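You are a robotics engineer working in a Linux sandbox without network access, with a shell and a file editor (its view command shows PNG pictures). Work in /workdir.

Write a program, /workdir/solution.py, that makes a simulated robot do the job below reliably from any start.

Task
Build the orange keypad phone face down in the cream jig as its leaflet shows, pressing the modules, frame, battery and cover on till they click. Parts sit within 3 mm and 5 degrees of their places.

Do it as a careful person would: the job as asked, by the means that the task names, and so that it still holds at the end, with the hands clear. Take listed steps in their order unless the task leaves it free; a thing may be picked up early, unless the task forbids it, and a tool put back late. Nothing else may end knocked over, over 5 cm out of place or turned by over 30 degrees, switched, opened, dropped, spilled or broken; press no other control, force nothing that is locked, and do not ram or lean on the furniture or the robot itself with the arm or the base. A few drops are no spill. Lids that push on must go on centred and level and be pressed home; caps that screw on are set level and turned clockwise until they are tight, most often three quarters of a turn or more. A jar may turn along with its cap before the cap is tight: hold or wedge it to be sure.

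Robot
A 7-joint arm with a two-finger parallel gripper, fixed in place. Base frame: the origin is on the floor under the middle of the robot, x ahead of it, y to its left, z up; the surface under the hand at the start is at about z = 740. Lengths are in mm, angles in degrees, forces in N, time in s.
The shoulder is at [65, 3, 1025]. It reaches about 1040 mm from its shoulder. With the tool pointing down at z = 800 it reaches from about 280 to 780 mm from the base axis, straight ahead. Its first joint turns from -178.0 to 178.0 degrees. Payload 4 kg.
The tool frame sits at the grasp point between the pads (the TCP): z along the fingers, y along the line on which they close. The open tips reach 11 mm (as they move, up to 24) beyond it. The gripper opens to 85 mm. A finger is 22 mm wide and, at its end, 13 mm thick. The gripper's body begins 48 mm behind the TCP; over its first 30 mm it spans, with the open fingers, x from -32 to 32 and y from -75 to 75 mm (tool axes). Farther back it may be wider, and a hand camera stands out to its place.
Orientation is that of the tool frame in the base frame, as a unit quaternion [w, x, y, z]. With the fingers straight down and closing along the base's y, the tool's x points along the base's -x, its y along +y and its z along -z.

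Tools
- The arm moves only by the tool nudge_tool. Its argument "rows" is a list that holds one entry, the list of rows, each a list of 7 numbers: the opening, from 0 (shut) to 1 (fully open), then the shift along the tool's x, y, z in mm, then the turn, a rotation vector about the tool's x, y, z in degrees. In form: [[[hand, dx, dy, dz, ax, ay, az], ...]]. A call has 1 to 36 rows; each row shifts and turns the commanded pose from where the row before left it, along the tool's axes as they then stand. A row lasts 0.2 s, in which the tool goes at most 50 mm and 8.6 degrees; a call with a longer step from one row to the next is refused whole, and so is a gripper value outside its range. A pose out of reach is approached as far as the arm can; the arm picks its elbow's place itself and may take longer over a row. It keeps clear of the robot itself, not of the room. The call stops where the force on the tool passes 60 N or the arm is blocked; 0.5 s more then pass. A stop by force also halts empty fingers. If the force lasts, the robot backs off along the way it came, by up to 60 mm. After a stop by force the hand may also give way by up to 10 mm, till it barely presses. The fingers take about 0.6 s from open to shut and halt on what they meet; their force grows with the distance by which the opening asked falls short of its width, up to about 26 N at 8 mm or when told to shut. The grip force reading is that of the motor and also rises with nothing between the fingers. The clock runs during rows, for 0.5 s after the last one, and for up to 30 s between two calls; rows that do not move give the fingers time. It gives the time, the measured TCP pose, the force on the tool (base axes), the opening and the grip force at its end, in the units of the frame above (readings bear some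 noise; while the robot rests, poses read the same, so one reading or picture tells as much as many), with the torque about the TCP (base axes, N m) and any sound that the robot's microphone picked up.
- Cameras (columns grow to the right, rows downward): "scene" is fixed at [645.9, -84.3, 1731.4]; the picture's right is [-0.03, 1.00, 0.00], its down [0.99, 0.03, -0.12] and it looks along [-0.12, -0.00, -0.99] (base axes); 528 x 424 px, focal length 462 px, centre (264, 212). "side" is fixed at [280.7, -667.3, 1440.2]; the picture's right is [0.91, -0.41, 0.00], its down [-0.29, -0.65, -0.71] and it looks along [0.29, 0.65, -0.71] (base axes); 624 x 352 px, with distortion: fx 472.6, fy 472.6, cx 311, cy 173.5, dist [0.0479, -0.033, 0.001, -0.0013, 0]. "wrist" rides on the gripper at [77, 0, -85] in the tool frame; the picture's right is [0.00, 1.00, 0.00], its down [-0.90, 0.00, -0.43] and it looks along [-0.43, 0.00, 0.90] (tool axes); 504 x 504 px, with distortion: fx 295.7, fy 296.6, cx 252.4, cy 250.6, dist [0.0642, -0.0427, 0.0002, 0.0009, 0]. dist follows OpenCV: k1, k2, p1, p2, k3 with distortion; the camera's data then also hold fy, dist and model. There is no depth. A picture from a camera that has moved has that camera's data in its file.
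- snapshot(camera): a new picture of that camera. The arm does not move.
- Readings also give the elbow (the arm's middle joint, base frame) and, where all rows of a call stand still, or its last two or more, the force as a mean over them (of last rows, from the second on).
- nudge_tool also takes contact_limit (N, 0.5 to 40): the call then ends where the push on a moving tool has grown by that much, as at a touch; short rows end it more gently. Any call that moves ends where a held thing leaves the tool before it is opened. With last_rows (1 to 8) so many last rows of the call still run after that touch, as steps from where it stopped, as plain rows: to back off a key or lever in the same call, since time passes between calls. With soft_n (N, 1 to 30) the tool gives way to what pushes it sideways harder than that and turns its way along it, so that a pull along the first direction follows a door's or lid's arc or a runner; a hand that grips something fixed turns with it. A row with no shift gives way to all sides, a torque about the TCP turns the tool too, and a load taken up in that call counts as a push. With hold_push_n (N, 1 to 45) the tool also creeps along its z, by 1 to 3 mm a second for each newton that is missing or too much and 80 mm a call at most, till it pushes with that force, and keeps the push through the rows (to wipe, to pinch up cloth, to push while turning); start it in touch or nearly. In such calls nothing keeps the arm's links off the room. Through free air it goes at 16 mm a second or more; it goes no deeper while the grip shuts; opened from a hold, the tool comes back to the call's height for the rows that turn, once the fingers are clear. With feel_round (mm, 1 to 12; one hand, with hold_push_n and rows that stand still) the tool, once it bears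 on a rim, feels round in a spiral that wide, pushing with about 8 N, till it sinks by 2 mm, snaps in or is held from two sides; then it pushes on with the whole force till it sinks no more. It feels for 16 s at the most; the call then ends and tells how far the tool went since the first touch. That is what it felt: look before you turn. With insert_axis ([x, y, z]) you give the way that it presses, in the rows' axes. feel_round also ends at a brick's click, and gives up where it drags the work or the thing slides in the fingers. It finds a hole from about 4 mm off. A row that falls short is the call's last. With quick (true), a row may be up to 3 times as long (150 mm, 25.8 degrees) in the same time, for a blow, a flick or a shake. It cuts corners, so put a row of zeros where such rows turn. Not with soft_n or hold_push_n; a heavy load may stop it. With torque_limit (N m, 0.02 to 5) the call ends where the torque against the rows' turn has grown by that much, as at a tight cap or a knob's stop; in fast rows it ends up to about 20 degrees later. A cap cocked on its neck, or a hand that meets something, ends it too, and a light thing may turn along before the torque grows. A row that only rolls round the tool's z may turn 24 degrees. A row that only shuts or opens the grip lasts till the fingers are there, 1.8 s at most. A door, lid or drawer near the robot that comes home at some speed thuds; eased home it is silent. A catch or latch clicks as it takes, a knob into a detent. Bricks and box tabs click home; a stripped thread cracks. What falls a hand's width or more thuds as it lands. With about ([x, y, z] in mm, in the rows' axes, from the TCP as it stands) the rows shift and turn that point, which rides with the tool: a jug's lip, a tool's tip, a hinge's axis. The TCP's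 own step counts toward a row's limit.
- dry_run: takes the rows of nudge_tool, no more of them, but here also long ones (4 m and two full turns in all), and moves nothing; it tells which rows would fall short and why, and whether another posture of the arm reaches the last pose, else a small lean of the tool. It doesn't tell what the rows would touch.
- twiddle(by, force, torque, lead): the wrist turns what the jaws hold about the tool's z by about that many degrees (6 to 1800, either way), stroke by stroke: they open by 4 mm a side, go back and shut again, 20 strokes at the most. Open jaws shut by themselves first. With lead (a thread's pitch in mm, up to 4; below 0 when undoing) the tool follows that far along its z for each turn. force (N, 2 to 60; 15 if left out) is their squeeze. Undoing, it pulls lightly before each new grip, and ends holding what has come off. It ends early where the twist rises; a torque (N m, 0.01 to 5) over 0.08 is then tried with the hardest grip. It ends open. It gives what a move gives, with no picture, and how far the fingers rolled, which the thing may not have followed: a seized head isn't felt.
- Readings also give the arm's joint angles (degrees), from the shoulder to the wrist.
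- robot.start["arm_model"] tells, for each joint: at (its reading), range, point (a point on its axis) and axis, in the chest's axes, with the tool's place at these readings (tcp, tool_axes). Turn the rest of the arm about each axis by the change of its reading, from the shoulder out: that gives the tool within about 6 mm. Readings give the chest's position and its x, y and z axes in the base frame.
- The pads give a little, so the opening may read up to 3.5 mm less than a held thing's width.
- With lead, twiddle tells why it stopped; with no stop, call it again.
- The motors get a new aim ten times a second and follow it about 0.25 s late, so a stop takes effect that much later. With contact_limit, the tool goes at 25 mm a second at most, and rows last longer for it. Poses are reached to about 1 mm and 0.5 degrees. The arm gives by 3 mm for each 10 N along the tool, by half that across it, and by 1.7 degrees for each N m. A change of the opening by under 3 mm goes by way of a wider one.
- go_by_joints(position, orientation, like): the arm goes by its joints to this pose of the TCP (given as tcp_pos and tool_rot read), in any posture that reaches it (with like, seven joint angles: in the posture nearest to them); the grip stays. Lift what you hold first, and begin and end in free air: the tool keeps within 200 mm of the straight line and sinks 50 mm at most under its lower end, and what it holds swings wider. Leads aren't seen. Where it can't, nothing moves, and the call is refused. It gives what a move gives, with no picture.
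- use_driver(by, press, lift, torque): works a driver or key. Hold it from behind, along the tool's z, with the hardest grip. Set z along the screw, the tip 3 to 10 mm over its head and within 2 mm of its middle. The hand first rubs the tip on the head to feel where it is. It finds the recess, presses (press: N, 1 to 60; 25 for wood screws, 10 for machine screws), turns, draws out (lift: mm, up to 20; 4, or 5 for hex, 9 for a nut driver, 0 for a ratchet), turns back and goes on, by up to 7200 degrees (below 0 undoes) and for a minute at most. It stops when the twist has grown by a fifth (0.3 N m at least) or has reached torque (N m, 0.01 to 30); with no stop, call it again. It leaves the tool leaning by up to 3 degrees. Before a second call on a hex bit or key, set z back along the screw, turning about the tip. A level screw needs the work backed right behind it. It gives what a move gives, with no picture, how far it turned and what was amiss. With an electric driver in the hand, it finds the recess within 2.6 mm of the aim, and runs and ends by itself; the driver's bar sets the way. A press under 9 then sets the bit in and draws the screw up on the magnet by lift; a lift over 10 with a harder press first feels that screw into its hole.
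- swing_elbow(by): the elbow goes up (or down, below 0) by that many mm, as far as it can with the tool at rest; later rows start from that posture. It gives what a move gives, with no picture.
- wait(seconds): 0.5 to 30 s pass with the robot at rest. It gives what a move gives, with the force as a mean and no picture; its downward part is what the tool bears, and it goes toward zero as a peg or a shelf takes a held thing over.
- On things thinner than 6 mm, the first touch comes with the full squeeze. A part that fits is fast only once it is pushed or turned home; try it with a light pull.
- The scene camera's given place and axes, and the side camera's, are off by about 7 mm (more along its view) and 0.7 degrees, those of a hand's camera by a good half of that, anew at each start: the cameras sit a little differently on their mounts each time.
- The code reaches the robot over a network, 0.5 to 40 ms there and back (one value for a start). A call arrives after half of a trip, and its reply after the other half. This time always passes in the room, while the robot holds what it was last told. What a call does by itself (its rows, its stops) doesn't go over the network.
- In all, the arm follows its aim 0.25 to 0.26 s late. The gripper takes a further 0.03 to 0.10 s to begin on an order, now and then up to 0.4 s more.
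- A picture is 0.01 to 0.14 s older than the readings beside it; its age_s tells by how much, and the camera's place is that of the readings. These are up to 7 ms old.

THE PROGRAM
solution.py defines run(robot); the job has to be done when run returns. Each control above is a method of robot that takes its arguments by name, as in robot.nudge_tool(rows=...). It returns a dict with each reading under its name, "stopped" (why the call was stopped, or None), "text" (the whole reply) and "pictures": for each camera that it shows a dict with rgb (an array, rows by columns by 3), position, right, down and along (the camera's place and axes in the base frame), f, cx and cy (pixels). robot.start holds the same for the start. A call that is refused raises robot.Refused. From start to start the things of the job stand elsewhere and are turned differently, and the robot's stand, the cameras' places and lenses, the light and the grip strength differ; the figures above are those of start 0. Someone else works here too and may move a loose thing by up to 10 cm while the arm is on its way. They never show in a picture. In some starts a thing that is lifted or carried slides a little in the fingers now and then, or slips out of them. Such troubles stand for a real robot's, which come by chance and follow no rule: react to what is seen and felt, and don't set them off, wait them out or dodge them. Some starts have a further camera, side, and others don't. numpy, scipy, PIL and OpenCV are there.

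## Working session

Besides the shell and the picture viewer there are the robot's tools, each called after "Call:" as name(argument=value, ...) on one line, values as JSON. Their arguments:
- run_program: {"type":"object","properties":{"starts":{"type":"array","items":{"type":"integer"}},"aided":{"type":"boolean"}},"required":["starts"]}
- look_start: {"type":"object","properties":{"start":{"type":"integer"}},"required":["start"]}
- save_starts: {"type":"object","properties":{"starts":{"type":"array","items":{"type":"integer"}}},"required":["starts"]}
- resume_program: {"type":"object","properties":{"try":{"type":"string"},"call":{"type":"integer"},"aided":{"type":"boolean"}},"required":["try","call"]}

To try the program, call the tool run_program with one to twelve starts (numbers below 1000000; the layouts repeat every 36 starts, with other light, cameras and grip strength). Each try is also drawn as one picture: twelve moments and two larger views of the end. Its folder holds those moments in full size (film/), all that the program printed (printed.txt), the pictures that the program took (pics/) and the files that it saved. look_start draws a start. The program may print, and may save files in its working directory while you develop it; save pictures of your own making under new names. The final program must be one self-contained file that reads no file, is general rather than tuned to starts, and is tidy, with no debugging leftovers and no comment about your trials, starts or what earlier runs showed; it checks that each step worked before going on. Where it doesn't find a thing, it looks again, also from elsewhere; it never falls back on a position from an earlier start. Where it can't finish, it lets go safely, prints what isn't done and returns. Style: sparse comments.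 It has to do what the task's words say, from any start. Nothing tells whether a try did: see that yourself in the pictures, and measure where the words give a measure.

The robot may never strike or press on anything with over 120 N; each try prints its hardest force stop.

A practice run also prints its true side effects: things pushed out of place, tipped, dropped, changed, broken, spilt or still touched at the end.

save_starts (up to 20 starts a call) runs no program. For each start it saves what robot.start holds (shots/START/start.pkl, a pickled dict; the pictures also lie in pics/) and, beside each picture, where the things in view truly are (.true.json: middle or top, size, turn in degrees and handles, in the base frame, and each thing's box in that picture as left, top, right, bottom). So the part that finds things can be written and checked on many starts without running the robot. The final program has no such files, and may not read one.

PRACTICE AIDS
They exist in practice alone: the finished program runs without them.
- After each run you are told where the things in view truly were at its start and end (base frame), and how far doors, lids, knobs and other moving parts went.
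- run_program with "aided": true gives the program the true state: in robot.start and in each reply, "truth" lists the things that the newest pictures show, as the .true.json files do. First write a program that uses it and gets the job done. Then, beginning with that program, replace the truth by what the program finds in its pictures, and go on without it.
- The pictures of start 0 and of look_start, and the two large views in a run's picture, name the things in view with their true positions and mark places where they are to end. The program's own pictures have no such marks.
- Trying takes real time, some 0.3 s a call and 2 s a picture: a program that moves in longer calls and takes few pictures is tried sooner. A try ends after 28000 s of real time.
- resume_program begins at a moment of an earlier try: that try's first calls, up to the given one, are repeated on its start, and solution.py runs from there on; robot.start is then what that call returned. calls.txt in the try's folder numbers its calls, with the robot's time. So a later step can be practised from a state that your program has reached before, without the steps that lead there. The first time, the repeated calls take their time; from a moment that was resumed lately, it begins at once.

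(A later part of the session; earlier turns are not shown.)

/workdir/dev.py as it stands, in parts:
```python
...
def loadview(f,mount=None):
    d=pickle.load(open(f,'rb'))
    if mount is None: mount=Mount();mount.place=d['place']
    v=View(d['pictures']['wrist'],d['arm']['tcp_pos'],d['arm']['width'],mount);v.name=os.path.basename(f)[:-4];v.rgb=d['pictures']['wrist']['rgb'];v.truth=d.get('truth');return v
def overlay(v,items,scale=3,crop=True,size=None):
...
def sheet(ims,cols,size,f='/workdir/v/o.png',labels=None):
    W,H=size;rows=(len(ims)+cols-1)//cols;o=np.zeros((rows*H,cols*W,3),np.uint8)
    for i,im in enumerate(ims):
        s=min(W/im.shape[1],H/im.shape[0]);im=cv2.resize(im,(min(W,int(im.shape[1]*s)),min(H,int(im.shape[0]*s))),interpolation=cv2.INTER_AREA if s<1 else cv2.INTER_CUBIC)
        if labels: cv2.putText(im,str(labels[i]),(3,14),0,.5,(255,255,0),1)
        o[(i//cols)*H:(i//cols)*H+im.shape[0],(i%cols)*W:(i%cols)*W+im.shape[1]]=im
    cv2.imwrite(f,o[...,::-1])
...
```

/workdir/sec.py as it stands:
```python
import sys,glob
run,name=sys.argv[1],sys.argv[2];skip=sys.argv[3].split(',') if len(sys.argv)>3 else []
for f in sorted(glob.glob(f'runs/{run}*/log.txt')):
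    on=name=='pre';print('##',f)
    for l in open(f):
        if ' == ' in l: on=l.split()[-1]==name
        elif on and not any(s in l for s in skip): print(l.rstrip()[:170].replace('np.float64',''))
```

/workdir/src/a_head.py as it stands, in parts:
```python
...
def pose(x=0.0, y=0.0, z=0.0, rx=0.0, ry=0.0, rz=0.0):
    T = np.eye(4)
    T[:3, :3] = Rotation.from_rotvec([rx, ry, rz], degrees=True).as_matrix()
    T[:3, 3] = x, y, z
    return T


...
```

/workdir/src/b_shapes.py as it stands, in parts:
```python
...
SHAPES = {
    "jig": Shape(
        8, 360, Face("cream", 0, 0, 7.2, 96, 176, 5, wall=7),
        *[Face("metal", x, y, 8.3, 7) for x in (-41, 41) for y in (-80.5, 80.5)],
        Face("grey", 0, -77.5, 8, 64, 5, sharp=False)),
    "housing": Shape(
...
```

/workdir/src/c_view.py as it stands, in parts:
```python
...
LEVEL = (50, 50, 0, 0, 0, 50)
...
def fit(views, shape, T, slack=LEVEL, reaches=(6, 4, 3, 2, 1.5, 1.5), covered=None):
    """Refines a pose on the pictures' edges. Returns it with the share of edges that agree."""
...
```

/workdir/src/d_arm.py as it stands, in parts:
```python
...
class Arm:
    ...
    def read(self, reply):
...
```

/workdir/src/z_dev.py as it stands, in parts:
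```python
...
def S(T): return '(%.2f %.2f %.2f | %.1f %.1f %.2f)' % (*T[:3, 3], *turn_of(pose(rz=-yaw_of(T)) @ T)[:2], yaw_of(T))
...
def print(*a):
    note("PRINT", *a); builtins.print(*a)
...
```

View /workdir/v/o.png

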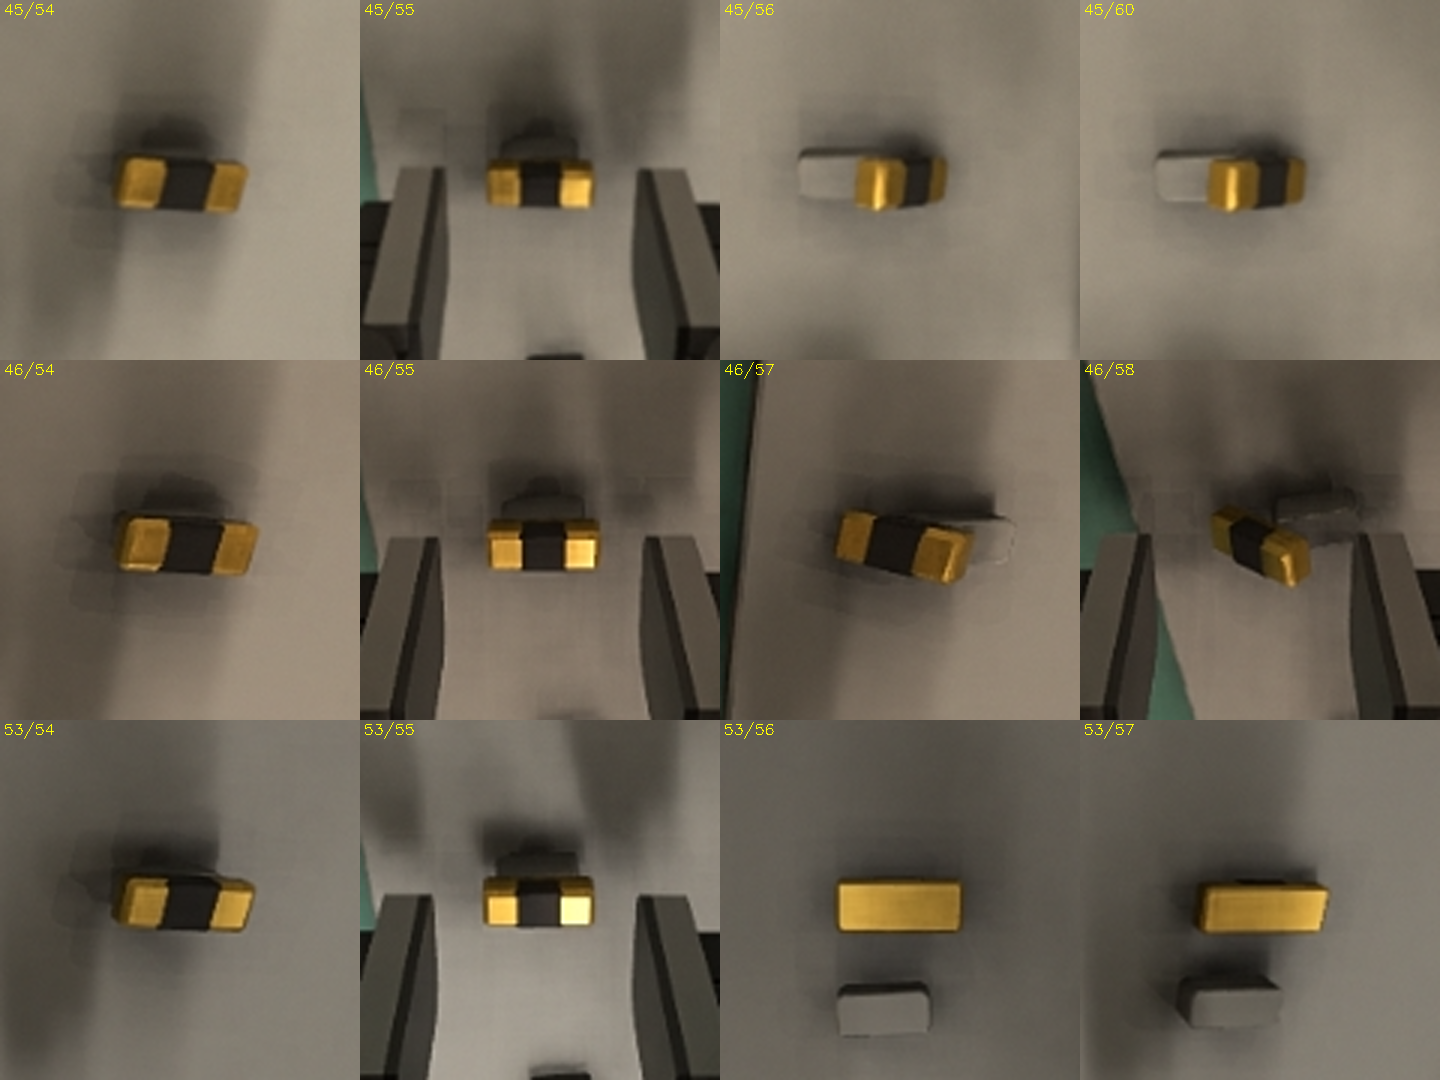

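```bash
cd /workdir; python sec.py 022_start37 display sight,stereo; python sec.py 022_start37 board sight,stereo,hover,push3; python sec.py 022_start37 lamp sight,stereo,measured,grip,down;  python sec.py 022_start45 lamp sight,stereo,measured,grip,down
```

```text
## runs/022_start37/log.txt
 182 p028   measured display (480.28 -128.61 752.20 | 0.0 0.0 -96.82) 0.93 0.77
 182 p028   grip (0, 0, 0, 1.0, 40, 0, True) 0.3
 185 p029   before (-0.30 0.05 0.00 | 0.0 0.0 0.03) 0.97
 192 p029   shut 40.1 [ 0.11 -0.02  0.27] [ 0.02 -0.47 -0.19]
 197 p030   hold (-0.05 0.10 -0.00 | 0.0 0.0 -0.07) 0.85 40.1
 197 p030   hold free (-0.02 0.35 0.58 | -0.2 0.0 0.02) 0.79
 200 p030   hover (0.04 -0.14 3.80 | 0.0 0.1 0.37)
 202 p030   push3 (0.28 -0.09 1.10 | 0.1 0.0 0.37) [-0.54  0.06  2.86]
 203 p030   push6 (0.23 -0.09 1.10 | 0.1 -0.1 0.25) [-0.12 -0.91  5.34] 0
 211 p031   inspect (0.63 -0.26 0.00 | 0.0 0.0 -0.35) 0.87 0.77
 211 p031   base housing (-0.23 0.21 0.00 | 0.0 0.0 -0.17) 0.65
 213 p031   press 4 0.9 [-0.79  0.09  2.88] 0
 220 p032   inspect (1.05 -0.93 0.00 | 0.0 0.0 -0.26) 0.88 0.77
 220 p032   base housing (0.12 -0.44 0.00 | 0.0 0.0 -0.11) 0.62
 220 p032 PRINT the display is not home yet
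 226 p034   measured display (586.64 82.56 752.20 | 0.0 0.0 -90.33) 0.76 0.68
 229 p035   inspect (1.30 -0.45 0.00 | 0.0 0.0 -0.13) 0.87 0.77
 229 p035   base housing (-0.29 0.04 0.00 | 0.0 0.0 -0.79) 0.6
 232 p035   press 4 0.9 [-0.8   0.01  3.81] 0
 239 p036   inspect (1.00 -0.28 0.00 | 0.0 0.0 0.66) 0.92 0.76
 239 p036   base housing (-0.08 -0.06 0.00 | 0.0 0.0 0.03) 0.6
 239 p036   grip (0, 0, 0, 1.0, 40, 0, True) 27.0
 242 p037   before (-0.13 -0.71 0.00 | 0.0 0.0 -0.27) 0.72
 246 p037   shut 31.2 [-0.33 -2.1   5.67] [ 1.54  1.98 -3.89]
 249 p037 PRINT the grip on the display missed
 257 p039   measured display (586.56 85.25 750.62 | 0.6 -0.5 -90.08) 0.93 0.72
 260 p040   inspect (-1.81 -0.39 0.00 | 0.0 0.0 1.02) 0.92 0.76
 260 p040   base housing (-0.48 0.17 0.00 | 0.0 0.0 0.15) 0.63
 263 p040   press 4 -0.1 [-1.07 -0.09  4.02] 0
 270 p041   inspect (-1.10 -0.59 0.00 | 0.0 0.0 0.86) 0.98 0.76
 270 p041   base housing (0.09 -0.01 0.00 | 0.0 0.0 -0.10) 0.57
## runs/022_start37/log.txt
 334 p049   measured board (544.05 186.89 752.20 | 0.0 0.0 -86.15) 0.75 0.76
 334 p049   grip (0, 0, 0, -1.2, 50.6, 0, True) 0.0
 337 p050   before (0.04 0.04 0.00 | 0.0 0.0 -0.08) 0.75
 349 p050   shut 50.5 [ 0.03 -0.11 -0.15] [ 0.84 -0.07  0.26]
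 354 p051   hold (-0.06 0.22 0.00 | -0.0 0.0 0.07) 0.69 50.5
 354 p051   hold free (-0.01 -0.26 -0.42 | 0.0 -0.0 0.01) 0.75
 359 p051   push6 (0.23 0.63 2.10 | 0.5 -0.2 0.06) [-0.33 -0.18  4.86] 0
 391 p051   push6 (-0.18 0.92 2.00 | 0.5 -0.2 -0.06) [-0.79 -0.37  5.27] 0
 399 p051   push6 (0.10 -0.27 1.80 | 0.5 -0.1 -0.06) [-0.91  0.35  5.18] 0
 409 p051   push6 (0.63 0.43 1.70 | 0.5 -0.2 -0.06) [-0.16  1.67  5.15] 0
 419 p051   push6 (-0.80 -0.26 0.70 | -0.3 -0.1 -0.17) [ 0.86 -0.59  4.83] 0
 441 p051   push6 (-0.53 1.96 2.90 | 0.0 0.5 -0.06) [-1.12 -0.54  5.69] 0
 450 p051   push6 (-0.36 -1.14 2.90 | 0.0 0.1 0.40) [-1.45 -0.36  5.05] 0
 453 p051 PRINT the board does not go in
 458 p051   down (-0.26 0.25 0.90 | -0.0 -0.5 -0.22) 50.5
 469 p053   measured board (544.01 186.88 752.20 | 0.0 0.0 -86.09) 0.74 0.76
 469 p053   grip (0, 0, 0, -1.2, 50.6, 0, True) 0.0
 472 p054   before (-0.08 -0.11 0.00 | 0.0 0.0 -0.07) 0.72
 476 p054   shut 50.2 [-0.13 -0.09  0.85] [-0.77  0.26  0.06]
 481 p055   hold (-0.32 -0.09 0.00 | 0.0 0.0 0.17) 0.72 50.2
 481 p055   hold free (0.00 -0.05 -0.13 | 0.1 -0.0 0.00) 0.72
 488 p055   push6 (-0.30 0.42 1.40 | 0.4 -0.2 -0.07) [-0.97  0.1   5.29] 0
 509 p055   push6 (-0.61 0.84 -0.00 | -0.4 0.3 0.16) [-0.64  0.29  4.46] 0
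 517 p056   inspect (0.32 0.58 0.00 | 0.0 0.0 0.87) 0.81 0.62
 517 p056   base board (0.32 0.58 0.00 | 0.0 0.0 0.87) 0.8
 520 p056   press 4 -0.8 [-0.76  0.02  4.23] 0
 527 p057   inspect (0.01 -0.17 0.00 | 0.0 0.0 0.01) 0.79 0.6
 527 p057   base board (0.01 -0.17 0.00 | 0.0 0.0 0.01) 0.79
## runs/022_start37/log.txt
 733 p088   before (0.05 0.18 0.00 | 0.0 0.0 0.00) 0.95
 739 p088   shut 13.6 [0.06 0.11 0.02] [0.43 0.2  0.17]
 744 p089   hold (-0.72 -0.50 0.00 | 0.0 0.0 0.00) 0.46 13.6
 744 p089 PRINT the lamp has slid in the fingers
 764 p092   before (0.05 0.31 0.00 | 0.0 0.0 0.00) 0.91
 767 p092   shut 13.7 [-0.14 -0.06 -0.01] [ 0.64 -0.24 -0.13]
 772 p093   hold (-0.68 -0.45 0.00 | 0.0 0.0 0.00) 0.5 13.7
 772 p093 PRINT the lamp has slid in the fingers
 792 p096   before (0.00 0.27 0.00 | 0.0 0.0 0.00) 0.89
 800 p096   shut 13.8 [-0.04  0.    0.2 ] [-0.28 -0.37  0.07]
 805 p097   hold (-0.80 -0.60 0.00 | -0.0 0.0 -0.00) 0.41 13.8
 805 p097 PRINT the lamp has slid in the fingers
 825 p100   before (0.14 0.07 0.00 | 0.0 0.0 0.00) 0.88
 835 p100   shut 14.0 [-0.29 -0.2   1.4 ] [-0.07 -0.28 -0.13]
 840 p101   hold (-0.97 -0.57 0.00 | -0.0 0.0 0.00) 0.47 14.0
 840 p101 PRINT the lamp has slid in the fingers
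 860 p104   before (-0.17 0.12 0.00 | 0.0 0.0 0.00) 0.88
 864 p104   shut 13.9 [-0.03  0.12  0.02] [-0.58 -0.15 -0.03]
 869 p105   hold (-0.78 -0.52 -0.00 | -0.0 -0.0 -0.00) 0.57 13.9
 884 p105   hover (0.04 -0.58 3.39 | -0.1 -0.2 0.36)
 885 p105     ! ['heard: snap'] None [617.8  70.8 783. ] 13.9
 886 p105   push3 (-1.01 -0.12 0.01 | -0.2 0.1 0.36) [-0.89  2.35  3.13]
 887 p105   push6 (-0.93 -0.10 -0.10 | -0.1 -0.1 0.36) [-0.97  1.81  5.36] 1
 895 p106   inspect (-0.20 -0.44 0.00 | 0.0 0.0 -0.00) 0.96 0.79
 895 p106   base board (-0.01 -0.27 0.00 | 0.0 0.0 -0.32) 0.76
## runs/022_start45/log.txt
 566 p076   before (0.27 -0.11 0.00 | 0.0 0.0 0.00) 0.98
 574 p076   shut 13.8 [ 0.02  0.03 -0.03] [-0.04  0.76 -0.13]
 579 p077   hold (-0.67 -0.47 -0.00 | 0.0 -0.0 0.00) 0.53 13.8
 579 p077 PRINT the lamp has slid in the fingers
 599 p080   before (0.20 -0.10 0.00 | 0.0 0.0 0.00) 0.95
 602 p080   shut 13.5 [ 0.2  -0.08  0.03] [ 0.46  0.01 -0.23]
 607 p081   hold (-0.70 -0.52 -0.00 | 0.0 0.0 -0.00) 0.54 13.5
 607 p081 PRINT the lamp has slid in the fingers
 627 p084   before (0.02 -0.25 0.00 | 0.0 0.0 0.00) 0.95
 632 p084   shut 13.9 [-0.03 -0.1   0.04] [ 0.61  0.26 -0.03]
 637 p085   hold (-0.29 -0.09 -0.00 | -0.0 -0.0 -0.00) 0.74 13.9
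 664 p085   hover (-0.26 -0.44 3.50 | 0.1 -0.0 -0.22)
 665 p085     ! ['heard: snap'] None [617.7  71.5 783. ] 13.5
 666 p085   push3 (-0.34 0.14 0.01 | 0.0 0.1 -0.22) [-0.35 -0.24  3.27]
 667 p085   push6 (-0.33 0.26 -0.10 | 0.3 0.1 -0.22) [-0.51 -0.13  5.57] 1
 675 p086   inspect (0.11 -0.48 0.00 | 0.0 0.0 -0.00) 1.0 0.89
 675 p086   base board (0.06 -0.28 0.00 | 0.0 0.0 -0.42) 0.7
```

```bash
cd /workdir; python sec.py 022_start39 battery sight,stereo; grep -B8 -A8 "held thing" runs/022_start4/log.txt | grep -v "sight\|stereo" | cut -c1-230; grep -v "sight\|stereo\|cand" runs/022_start26/log.txt | cut -c1-230 | head -48 | tail -36
```

```text
## runs/022_start39/log.txt
 576 p074   measured battery (624.34 -110.27 752.10 | 0.0 0.0 -97.07) 0.85 0.56
 576 p074   grip (0, 0, 0, 6.0, 39.8, 0, True) 0.0
 579 p075   before (-0.05 -0.42 0.00 | 0.0 0.0 0.14) 0.79
 606 p075     ! ['stopped in row 5: the held thing left the tool; the commanded pose is now the measured one'] stopped in row 5: the held thing left the tool; the command
 606 p075   shut 37.3 [-0.09  0.12  1.03] [ 1.02 -1.25 -3.36]
 608 p075 PRINT the battery slipped out
 616 p077   measured battery (624.87 -104.59 752.10 | 0.0 0.0 -96.84) 0.82 0.58
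 616 p077   grip (0, 0, 0, 6.0, 39.8, 0, True) 3.0
 619 p078   before (0.09 0.02 0.00 | 0.0 0.0 0.41) 0.87
 634 p078   shut 40.0 [-0.11 -0.16 -0.08] [0.37 0.42 0.04]
 639 p079   hold (0.04 0.38 -0.00 | -0.0 -0.0 0.09) 0.89 40.0
 639 p079   hold free (-0.28 0.07 2.08 | -4.7 -0.1 -0.60) 0.79
 646 p079   hover (0.08 -0.20 8.40 | -0.2 -0.3 -0.06)
 648 p079   push3 (0.08 -0.30 3.80 | -0.2 -0.3 -0.06) [-0.1  -0.13  2.32]
 649 p079     ! ['heard: snap'] None [547.2  84.9 787.4] 40.0
 650 p079   push6 (-0.28 -0.10 0.30 | -0.2 -0.2 -0.06) [-1.06 -0.29  5.65] 1
 658 p080   inspect (-0.53 -0.79 0.00 | 0.0 0.0 0.23) 0.86 0.5
 658 p080   base frame (-0.69 -0.08 0.00 | 0.0 0.0 0.04) 0.86
 101 p026 == housing
 107 p028   measured housing (496.57 74.13 752.10 | 0.0 0.0 -92.17) 0.89 0.57
 107 p028   grip (0, 0, 0, 1.0, 56, 0, True) 0.1
 110 p029   before (0.21 -0.04 0.00 | 0.0 0.0 0.02) 0.93
 114 p029   shut 56.1 [-0.29  0.08  1.58] [-0.05  0.03 -0.33]
 117 p029     ! ['stopped in row 18: the held thing left the tool; the commanded pose is now the measured one'] stopped in row 18: the held thing left the tool; the commanded pose is now the measured one [ 563.3 -112.5  796.3] 47.
 117 p029 PRINT the arm stopped: stopped in row 18: the held thing left the tool; the commanded pose is now the measured one
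 125 p031   measured housing (571.75 -95.18 749.56 | 3.0 1.0 -90.26) 0.82 0.59
 125 p031   grip (0, 0, 0, 1.0, 56, 0, True) 2.5
 128 p032   before (0.13 -0.05 0.00 | 0.0 -0.0 -0.17) 0.71
 141 p032   shut 56.0 [ 0.13 -0.01  0.06] [ 0.67  0.07 -0.27]
 146 p033   hold (0.16 0.30 0.00 | -0.0 0.0 -0.04) 0.72 56.0
--
 555 p080   under (658.81 68.28 748.70 | 2.8 0.1 87.79) 0.51
 555 p080   measured frame (658.90 68.27 748.76 | -3.1 -0.1 -92.19) 0.86 0.62
 555 p080   grip (0, 0, 0, 6.0, 56, 0, True) 0.1
 558 p081   before (-0.08 -0.27 0.00 | -0.0 -0.0 0.14) 0.8
 566 p081   shut 55.9 [-0.05 -0.05  0.19] [-0.73  0.25  0.14]
 569 p081     ! ['stopped in row 16: the held thing left the tool; the commanded pose is now the measured one'] stopped in row 16: the held thing left the tool; the commanded pose is now the measured one [581.7 -83.9 802.2] 45.5
 569 p081 PRINT the arm stopped: stopped in row 16: the held thing left the tool; the commanded pose is now the measured one
 577 p083   under (591.27 -61.42 754.42 | -0.8 -1.3 88.74) 0.53
 577 p083   measured frame (591.36 -61.41 754.70 | 0.7 2.4 -91.16) 0.85 0.6
 577 p083   grip (-90, 0, -55.2, 6.0, 17.5, 0, False) 7.0
 580 p084   before (0.59 0.04 0.00 | 0.0 0.0 0.19) 0.86
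 588 p084   shut 17.9 [ 0.15 -0.13  0.15] [-0.45  0.01 -0.25]
  73 p019   measured frame (811.09 253.50 752.00 | 0.0 0.0 89.87) 0.63 0.61
  73 p019   grip (0, 0, 0, 6.0, 56, 0, True) 130.7
  74 p019     ! ['out of reach, approached as far as the arm can: row 9 (row 9: joint 4 at its end (1 is at the shoulder); short by 4.0 mm and 4.0 degrees)'] None [759.7 207.7 817. ] 66.6
  74 p019 PRINT the frame is out of reach this way
  82 p021   under (775.37 253.73 751.96 | -0.2 1.5 -89.91) 0.8
  82 p021   measured frame (775.13 253.70 752.00 | 0.0 0.0 -89.97) 0.73 0.64
  88 p023   measured jig (665.05 34.65 740.00 | 0.0 0.0 -90.03) 0.9 0.87
  88 p023   roll (90, 0, -63, 11.7, 2, 48, False) 0.0
  91 p024   before (0.23 1.39 0.00 | 0.0 0.0 -0.03) 0.88
 101 p024   shut 2.2 [-0.12 -0.06  0.11] [-0.29  0.17  0.31]
 107 p024   down (-0.78 1.00 -0.47 | 0.2 -0.1 0.16) 2.2
 112 p024   roll (90, 0, -55.2, 14.5, 17.5, 48, False) 0.0
 116 p025   before (1.43 -0.54 -0.00 | 0.0 0.0 0.33) 0.78
 121 p025   shut 17.3 [-0.18 -0.09  0.09] [-0.35 -0.53 -0.12]
 124 p025     ! ['stopped in row 21: the held thing left the tool; the commanded pose is now the measured one'] stopped in row 21: the held thing left the tool; the commanded pose is now the measured one [719.6  85.5 816.7] 7.5
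 124 p025 PRINT the arm stopped: stopped in row 21: the held thing left the tool; the commanded pose is now the measured one
 132 p027   under (671.20 50.15 731.64 | 1.5 0.6 158.09) 0.48
 132 p027   measured frame (671.20 50.15 731.64 | 1.5 0.6 158.09) 0.48 0.46
 144 p031   under (671.94 48.30 747.81 | -1.7 0.2 -22.38) 0.75
 144 p031   measured frame (671.94 48.30 747.81 | -1.7 0.2 -22.38) 0.75 0.62
 144 p031   grip (0, 0, -38, 6.0, 56, 4, False) 7.2
 147 p032   before (-0.00 -0.00 -0.00 | 0.0 -0.0 -0.31) 0.77
 152 p032   shut 56.0 [-0.08 -0.06  0.12] [ 0.3  -0.46 -0.31]
 157 p032   down (-0.75 -1.03 5.92 | 0.4 -0.0 0.02) 56.0
 168 p034   under (774.72 255.92 752.78 | -0.1 0.3 -90.01) 0.75
 168 p034   measured frame (774.39 256.12 752.00 | 0.0 0.0 -90.16) 0.66 0.66
 174 p036   measured jig (665.25 34.62 740.00 | 0.0 0.0 -90.03) 0.91 0.89
 174 p036   roll (90, 0, -63, 11.7, 2, 48, False) 0.0
 177 p037   before (-0.06 1.21 0.00 | 0.0 0.0 -0.06) 0.8
 182 p037   shut 1.7 [ 0.26 -0.12  0.07] [-0.4   0.15  0.19]
 188 p037   down (-0.55 1.51 -1.72 | -0.0 -0.1 -0.29) 1.7
 193 p037   roll (90, 0, -55.2, 14.5, 17.5, 48, False) 0.0
 197 p038   before (1.33 -0.08 0.00 | -0.0 0.0 -0.16) 0.75
 203 p038   shut 17.7 [-0.06  0.19  0.12] [ 0.15 -1.04 -0.31]
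 206 p038     ! ['stopped in row 20: the held thing left the tool; the commanded pose is now the measured one'] stopped in row 20: the held thing left the tool; the commanded pose is now the measured one [721.3  81.4 816.3] 7.7
 206 p038 PRINT the arm stopped: stopped in row 20: the held thing left the tool; the commanded pose is now the measured one
```

```bash
cd /workdir; sed -n '112,126p' runs/022_start26/calls.txt | cut -c1-400; python - <<'E'
from dev import *
ims=[];lab=[]
for s,ns in ((26,(25,26,38)),(37,(89,105,31)),(45,(77,85)),(39,(75,))):
    for n in ns:
        v=loadview(f'runs/022_start{s}/{n:03d}.pkl')
        ims.append(v.rgb if s==26 else v.rgb[130:400,117:387]);lab.append(f'{s}/{n}')
sheet(ims,3,(480,480),labels=lab)
E
```

```text
112 260.5 s nudge_tool
113 268.3 s nudge_tool
114 270.4 s nudge_tool
115 271.4 s wait
116 271.4 s snapshot
117 273.8 s nudge_tool
118 275.2 s nudge_tool
119 276.5 s nudge_tool
120 277.3 s nudge_tool
121 279.6 s nudge_tool
122 280.7 s nudge_tool
123 282.1 s nudge_tool
124 286.7 s nudge_tool
125 287.8 s nudge_tool
126 289.1 s nudge_tool
```

View /workdir/v/o.png

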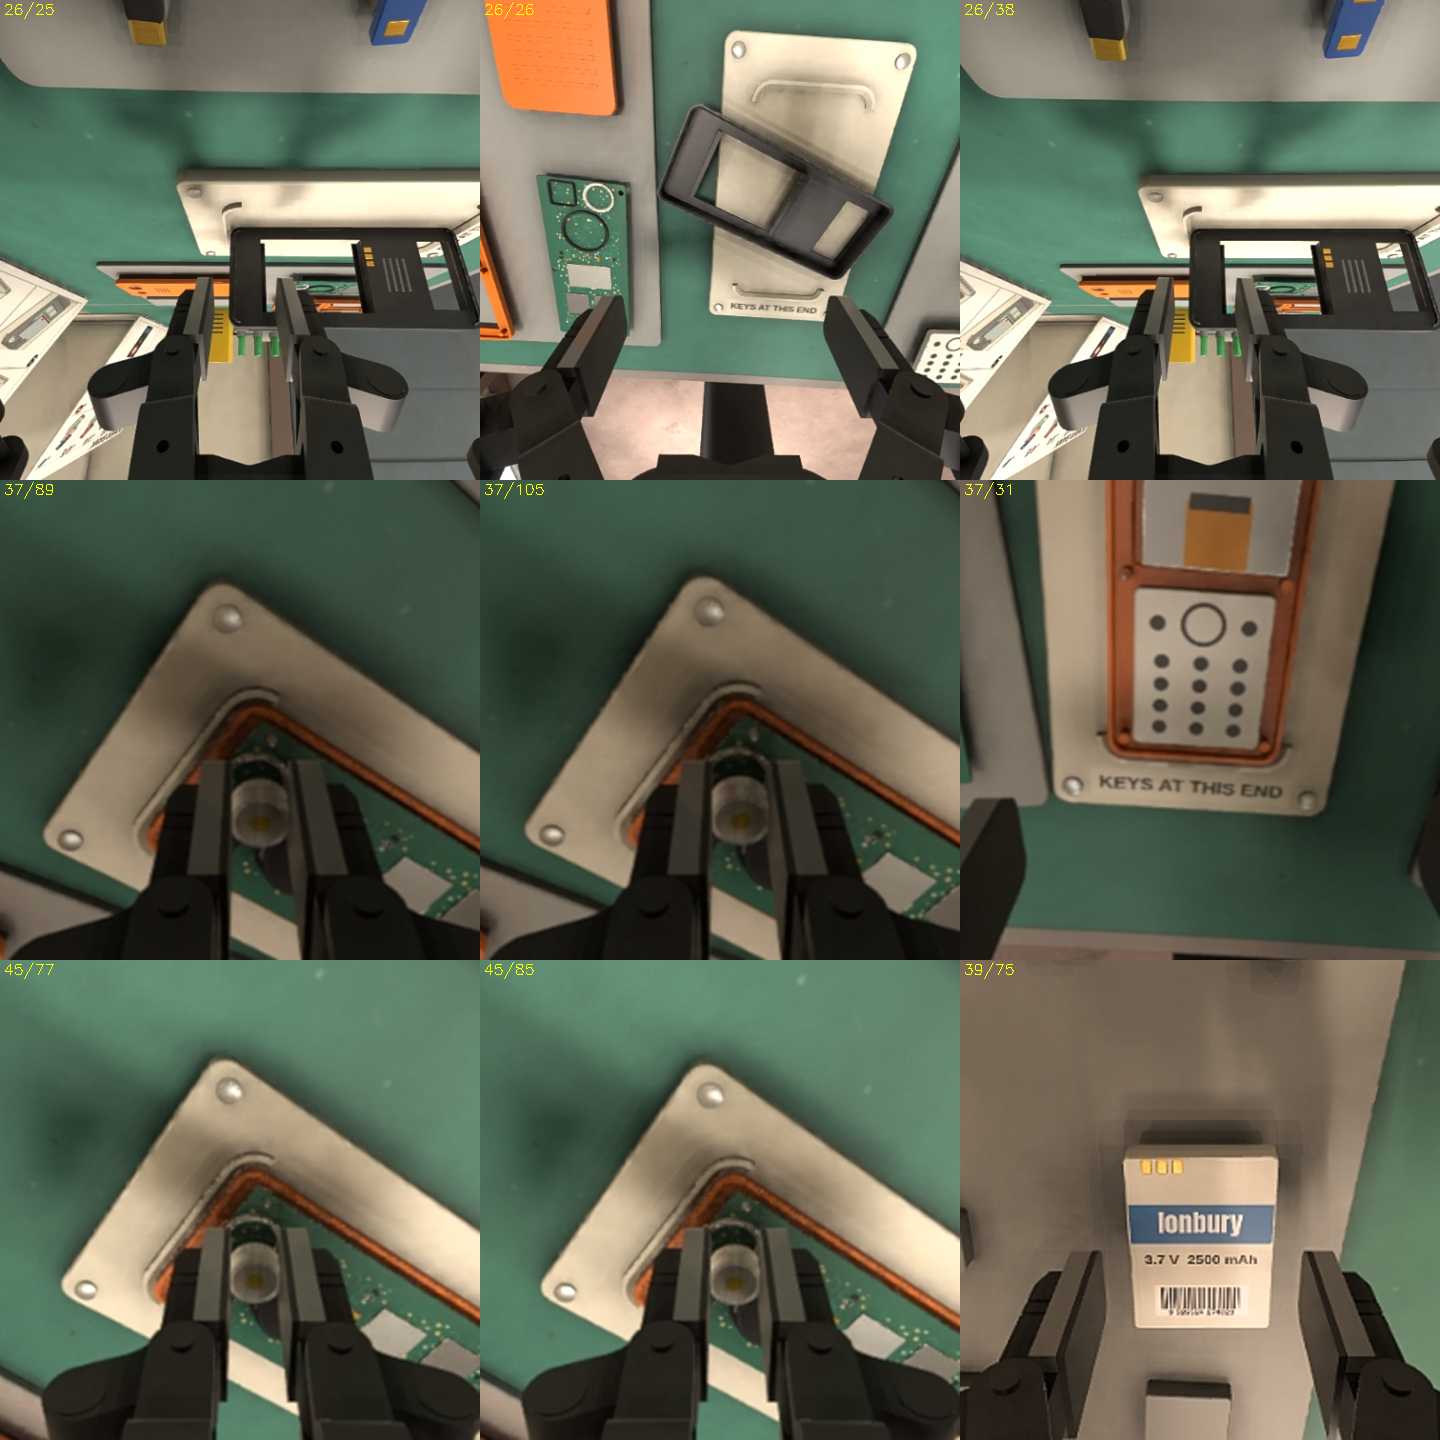

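```bash
cd /workdir; cat > stats.py <<'E'
import sys,glob,re,numpy as np,collections
np.set_printoptions(precision=2,suppress=True,linewidth=200)
D=collections.defaultdict(list)
for run in sys.argv[1].split(','):
  for f in sorted(glob.glob(f'runs/{run}*/log.txt')):
    name=None;seen=set()
    for l in open(f):
        w=l.split()
        if w[2]=='==': name=w[3];seen=set();continue
        if not name: continue
        k=w[2]+('F' if w[3:4]==['free'] else '')
        if k in seen and k!='inspect' and k!='base': continue
        x=[float(a) for a in re.findall(r'-?\d+\.\d*|(?<=\] )\d+$',l.split(w[2],1)[1])]
        if k in('hold','holdF','inspect','base','before'): x=[x[0],x[1],x[5],x[6]] if k!='holdF' else [x[2],x[3],x[6]]
        elif k in('push6','push3'): x=x[:3]+x[6:8]+x[9:]
        elif k=='shut': x=[x[0],x[3],x[6]]
        elif k=='press': x=[x[0],x[-1]]
        else: continue
        seen.add(k);D[name,k].append(x)
for k in sys.argv[2].split(','):
    print('--',k)
    for (n,kk),v in D.items():
        if kk==k: v=np.array(v);print('%-9s n=%2d med'%(n,len(v)),np.median(v,0),'min',v.min(0),'max',v.max(0))
E
python stats.py 022 shut,hold,push6,press,inspect,base
```

```text
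-- shut
housing   n=11 med [56.    0.14 -0.13] min [55.7   0.05 -0.73] max [56.2   1.58  0.27]
keypad    n=11 med [40.    0.03 -0.19] min [39.9  -0.12 -0.69] max [40.3   0.24  0.11]
display   n=11 med [40.    0.16  0.01] min [39.9  -0.16 -0.49] max [40.5   0.34  0.51]
earpiece  n=11 med [8.   0.05 0.08] min [ 7.7  -0.18 -0.31] max [8.2  0.15 0.38]
board     n=11 med [50.5   0.14  0.06] min [50.1  -0.15 -0.54] max [51.    0.45  0.46]
speaker   n=11 med [24.    0.09 -0.15] min [23.7  -0.09 -0.35] max [24.3   0.25  0.35]
buzzer    n=11 med [18.    0.1   0.02] min [ 8.3  -0.07 -3.28] max [18.3   2.92  0.32]
camera    n=10 med [11.95  0.08 -0.12] min [11.7  -0.18 -0.22] max [12.1   0.61  0.28]
lamp      n=10 med [13.65  0.01 -0.03] min [13.5  -0.11 -0.43] max [14.    0.18  0.18]
frame     n=10 med [56.05  0.17 -0.11] min [55.9  -0.06 -0.39] max [56.3   1.02  0.24]
battery   n=10 med [40.    0.12 -0.17] min [37.3  -0.03 -3.36] max [40.4   1.03  0.44]
cover     n=10 med [56.    0.08 -0.12] min [55.7  -0.13 -0.53] max [56.2   0.32  0.27]
-- hold
housing   n=11 med [-0.06  0.09 -0.04  0.79] min [-0.33 -0.52 -0.16  0.71] max [0.16 0.74 0.3  0.84]
keypad    n=11 med [-0.09 -0.3  -0.08  0.93] min [-0.32 -0.79 -0.66  0.89] max [0.01 0.32 0.26 0.95]
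display   n=11 med [-0.05 -0.09 -0.11  0.9 ] min [-0.28 -0.4  -0.28  0.85] max [0.05 0.16 0.11 0.93]
earpiece  n=11 med [ 0.09 -0.08  0.    1.  ] min [-0.29 -0.32 -0.    0.75] max [ 0.71  0.13 -0.    1.  ]
board     n=11 med [-0.06 -0.16  0.07  0.75] min [-0.36 -0.44 -0.22  0.69] max [0.1  0.22 0.31 0.82]
speaker   n=11 med [-0.08 -0.1   0.    0.85] min [-0.28 -0.55  0.    0.78] max [0.07 0.16 0.   0.93]
buzzer    n=10 med [-0.09  0.27  0.    0.7 ] min [-0.32 -0.44 -0.    0.57] max [ 0.07  0.54 -0.    0.79]
camera    n=10 med [-0.18 -0.17  0.    0.88] min [-0.46 -0.64  0.    0.65] max [0.01 0.26 0.   0.97]
lamp      n=10 med [-0.34 -0.17  0.    0.74] min [-0.72 -0.5  -0.    0.46] max [-0.07  0.1  -0.    0.88]
frame     n=10 med [-0.04  0.03 -0.04  0.83] min [-0.33 -0.47 -0.22  0.77] max [0.06 0.45 0.16 0.87]
battery   n=10 med [-0.08 -0.04 -0.01  0.86] min [-0.33 -0.3  -0.22  0.8 ] max [0.04 0.38 0.25 0.9 ]
cover     n=10 med [-0.2  -0.07  0.06  0.91] min [-0.42 -0.26 -0.28  0.8 ] max [-0.14  0.2   0.36  0.93]
-- push6
housing   n=11 med [-0.14 -0.01 -0.1  -1.39 -0.08  0.  ] min [-0.51 -0.48 -0.6  -1.8  -0.59  0.  ] max [0.21 0.43 0.2  0.78 1.85 0.  ]
keypad    n=11 med [-0.22 -0.12  1.4  -1.58 -0.01  0.  ] min [-0.55 -0.76  1.2  -2.02 -0.6   0.  ] max [ 0.5   0.47  2.1  -1.23  0.29  0.  ]
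display   n=11 med [ 0.17  0.02  1.2  -1.29 -0.08  0.  ] min [-0.19 -0.23  0.6  -2.09 -1.11  0.  ] max [ 1.14  0.56  1.9  -0.12  0.61  0.  ]
earpiece  n=11 med [-0.05  0.25  2.8  -1.1  -0.37  0.  ] min [-0.34 -0.03  2.2  -1.77 -0.86  0.  ] max [ 0.27  0.71  3.2   0.11 -0.06  0.  ]
board     n=11 med [ 0.07  0.23 -0.1  -1.13  0.08  0.  ] min [-0.54 -0.28 -0.4  -1.81 -0.37  0.  ] max [0.31 0.63 2.1  0.15 0.47 0.  ]
speaker   n=11 med [-0.17 -0.02  0.   -1.3  -0.03  1.  ] min [-0.74 -0.34 -0.4  -1.62 -0.53  0.  ] max [ 0.43  0.53  0.3  -0.57  0.32  1.  ]
buzzer    n=10 med [-0.13  0.43  0.06 -0.98  0.01  0.5 ] min [-0.7  -0.07 -0.2  -1.51 -0.3   0.  ] max [ 0.69  0.68  0.4  -0.61  0.58  1.  ]
camera    n=10 med [-0.23  0.24 -0.24 -0.99  0.32  1.  ] min [-0.63 -0.1  -0.4  -2.02 -0.16  1.  ] max [ 0.05  0.77  0.01 -0.22  0.54  1.  ]
lamp      n=10 med [-0.4   0.04 -0.1  -0.88  0.28  1.  ] min [-1.09 -0.64 -0.2  -1.8  -0.18  1.  ] max [ 0.38  0.7   0.02 -0.19  2.22  1.  ]
frame     n=10 med [-0.3   0.15 -0.12  0.57  0.68  1.  ] min [-0.66 -0.71 -0.64 -2.92 -0.87  1.  ] max [0.56 0.63 0.56 1.87 1.79 1.  ]
battery   n=10 med [-0.05 -0.18  0.25 -1.11 -0.02  1.  ] min [-0.68 -0.6  -0.1  -2.64 -0.31  1.  ] max [ 0.35  0.01  0.7  -0.92  1.59  1.  ]
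cover     n=10 med [-0.21  0.01 -0.35 -1.23  0.12  1.  ] min [-0.37 -0.24 -0.84 -1.89 -0.24  0.  ] max [ 0.22  0.66 -0.   -0.47  0.69  1.  ]
-- press
keypad    n=11 med [0. 0.] min [-0.3  0. ] max [0.1 0. ]
display   n=11 med [0. 0.] min [-0.3  0. ] max [0.9 0. ]
earpiece  n=11 med [-0.1  0. ] min [-0.5  0. ] max [-0.  0.]
board     n=11 med [-0.6  0. ] min [-0.9  0. ] max [-0.3  0. ]
speaker   n= 3 med [0. 1.] min [-0.4  1. ] max [-0.  1.]
buzzer    n= 5 med [0.1 1. ] min [-0.1  1. ] max [0.4 1. ]
cover     n= 1 med [-0.3  1. ] min [-0.3  1. ] max [-0.3  1. ]
-- inspect
housing   n=11 med [ 0.03 -0.1   0.04  0.91] min [-0.22 -0.57 -0.22  0.78] max [0.31 0.24 0.29 0.95]
keypad    n=22 med [ 0.02 -0.39 -0.03  0.99] min [-0.84 -1.17 -0.39  0.97] max [0.41 0.37 0.78 1.  ]
display   n=26 med [ 0.06 -0.23 -0.04  0.98] min [-1.81 -0.93 -0.75  0.8 ] max [1.3  0.45 1.02 0.99]
earpiece  n=22 med [-0.07 -0.04  0.08  0.81] min [-0.59 -0.83 -0.68  0.53] max [0.56 0.52 2.28 1.  ]
board     n=22 med [0.13 0.04 0.05 0.8 ] min [-0.33 -0.65 -0.11  0.69] max [0.62 0.61 0.87 0.85]
speaker   n=14 med [0.14 0.05 0.   1.  ] min [-0.13 -0.57  0.    1.  ] max [0.67 0.92 0.   1.  ]
buzzer    n=15 med [-0.04 -0.87  0.1   0.7 ] min [-0.39 -1.58 -1.45  0.65] max [ 0.81 -0.23  1.16  0.78]
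camera    n=10 med [ 0.08  0.04 -0.69  0.84] min [-0.42 -0.12 -1.4   0.73] max [0.4  0.44 0.63 0.95]
lamp      n=10 med [-0.12 -0.22  0.    0.97] min [-0.43 -0.48  0.    0.93] max [0.76 0.06 0.   1.  ]
frame     n=10 med [-0.31  0.04  0.07  0.9 ] min [-0.63 -0.63 -0.42  0.88] max [0.42 0.67 0.42 0.93]
battery   n=10 med [-0.04 -0.73 -0.01  0.85] min [-0.53 -0.98 -0.26  0.73] max [ 0.58 -0.06  0.23  0.89]
cover     n=11 med [ 0.04  0.1  -0.09  0.93] min [-0.31 -0.22 -0.97  0.89] max [0.26 0.41 0.28 0.96]
-- base
housing   n=11 med [ 0.03 -0.1   0.04  0.91] min [-0.23 -0.57 -0.22  0.79] max [0.31 0.24 0.28 0.95]
keypad    n=22 med [-0.01  0.09 -0.01  0.96] min [-0.51 -0.53 -0.19  0.58] max [0.4  0.81 0.1  1.  ]
display   n=26 med [-0.02  0.04 -0.01  0.94] min [-0.48 -0.44 -0.84  0.57] max [0.45 0.42 0.94 0.99]
earpiece  n=22 med [-0.05 -0.09  0.01  0.98] min [-0.41 -0.76 -0.15  0.64] max [0.26 0.57 0.14 1.  ]
board     n=22 med [0.13 0.04 0.05 0.8 ] min [-0.33 -0.65 -0.1   0.69] max [0.61 0.61 0.87 0.85]
speaker   n=14 med [-0.1   0.22  0.07  0.79] min [-0.5  -0.42 -0.53  0.69] max [0.47 1.13 0.5  0.86]
buzzer    n=15 med [ 0.11 -0.42  0.07  0.79] min [-0.1  -0.74 -0.23  0.7 ] max [0.42 0.44 0.81 0.85]
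camera    n=10 med [ 0.08  0.08 -0.21  0.79] min [-0.47 -0.35 -0.86  0.64] max [0.68 0.41 0.79 0.83]
lamp      n=10 med [ 0.09 -0.05 -0.12  0.76] min [-0.26 -0.28 -0.42  0.66] max [0.66 0.13 0.04 0.84]
frame     n=10 med [-0.31  0.04  0.07  0.9 ] min [-0.63 -0.63 -0.42  0.88] max [0.42 0.67 0.42 0.93]
battery   n=10 med [-0.12  0.04  0.06  0.89] min [-0.69 -0.43 -0.2   0.82] max [0.47 0.55 0.28 0.93]
cover     n=11 med [ 0.04  0.1  -0.1   0.93] min [-0.31 -0.22 -0.97  0.89] max [0.26 0.41 0.28 0.96]
```

```bash
cd /workdir; grep -n "inspect\|base\|calib\|touch\|measured jig" runs/022_start37/log.txt | head -24 | cut -c1-170; python - <<'E'
from dev import *
ims=[];lab=[]
import re
for s in (37,41):
  L=open(f'runs/022_start{s}/log.txt').read().splitlines()
  ns=[int(l.split()[1][1:]) for l in L if 'base housing' in l]
  for n in (ns[0],ns[2],ns[-1]):
    v=loadview(f'runs/022_start{s}/{n:03d}.pkl')
    c={37:(565,84.5),41:(615,34.7)}[s]
    T,a=fit([v],SHAPES['housing'],pose(*c,748.2,rz=-90),LEVEL,(3,2,1.5,1.5));print(s,n,S(T),a)
    ims.append(overlay(v,[(SHAPES['housing'],T)],4));lab.append(f'{s}/{n}')
sheet(ims,6,(330,800),labels=lab)
E
```

```text
4:  31 p010 calibrated [-3.78 -0.19  7.32] [ 0.24 -0.35  0.2 ] 0.94 11 ['(484.35 -48.17 751.38 | 0.0 0.0 -89.74)', '(480.17 -128.37 752.00 | 0.0 0.0 -96.78)', '(565.05 -1
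25:  43 p014   measured jig (565.29 84.59 740.00 | 0.0 0.0 -90.10) 0.86 0.81
27:  48 p015   touch 0.2
41: 105 p020   inspect (0.31 -0.32 0.00 | 0.0 0.0 0.00) 0.92 0.82
42: 105 p020   base housing (0.31 -0.32 0.00 | 0.0 0.0 0.00) 0.92
56: 166 p025   inspect (-0.66 -0.65 0.00 | 0.0 0.0 0.29) 0.98 0.72
57: 166 p025   base housing (0.40 0.02 0.00 | 0.0 0.0 0.10) 0.58
59: 176 p026   inspect (-0.84 -0.77 0.00 | 0.0 0.0 0.18) 0.98 0.72
60: 176 p026   base housing (0.35 -0.17 0.00 | 0.0 0.0 0.01) 0.59
74: 211 p031   inspect (0.63 -0.26 0.00 | 0.0 0.0 -0.35) 0.87 0.77
75: 211 p031   base housing (-0.23 0.21 0.00 | 0.0 0.0 -0.17) 0.65
77: 220 p032   inspect (1.05 -0.93 0.00 | 0.0 0.0 -0.26) 0.88 0.77
78: 220 p032   base housing (0.12 -0.44 0.00 | 0.0 0.0 -0.11) 0.62
84: 229 p035   inspect (1.30 -0.45 0.00 | 0.0 0.0 -0.13) 0.87 0.77
85: 229 p035   base housing (-0.29 0.04 0.00 | 0.0 0.0 -0.79) 0.6
87: 239 p036   inspect (1.00 -0.28 0.00 | 0.0 0.0 0.66) 0.92 0.76
88: 239 p036   base housing (-0.08 -0.06 0.00 | 0.0 0.0 0.03) 0.6
97: 260 p040   inspect (-1.81 -0.39 0.00 | 0.0 0.0 1.02) 0.92 0.76
98: 260 p040   base housing (-0.48 0.17 0.00 | 0.0 0.0 0.15) 0.63
100: 270 p041   inspect (-1.10 -0.59 0.00 | 0.0 0.0 0.86) 0.98 0.76
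101: 270 p041   base housing (0.09 -0.01 0.00 | 0.0 0.0 -0.10) 0.57
114: 318 p046   inspect (-0.59 0.12 0.00 | 0.0 0.0 0.79) 0.53 0.5
115: 318 p046   base housing (0.06 -0.01 0.00 | 0.0 0.0 0.01) 0.64
117: 328 p047   inspect (-0.46 0.52 0.00 | 0.0 0.0 1.12) 0.57 0.49
37 20 (564.97 84.28 748.20 | 0.0 0.0 -90.09) 0.926829268292683
37 26 (564.84 84.93 748.20 | 0.0 0.0 -89.92) 0.8109756097560976
37 47 (564.96 84.88 748.20 | 0.0 0.0 -89.99) 0.5975609756097561
41 23 (615.36 34.95 748.20 | 0.0 0.0 -90.17) 0.8963414634146342
41 29 (614.77 35.01 748.20 | 0.0 0.0 -90.13) 0.7591463414634146
41 41 (614.73 34.95 748.20 | 0.0 0.0 -90.05) 0.6067073170731707
```

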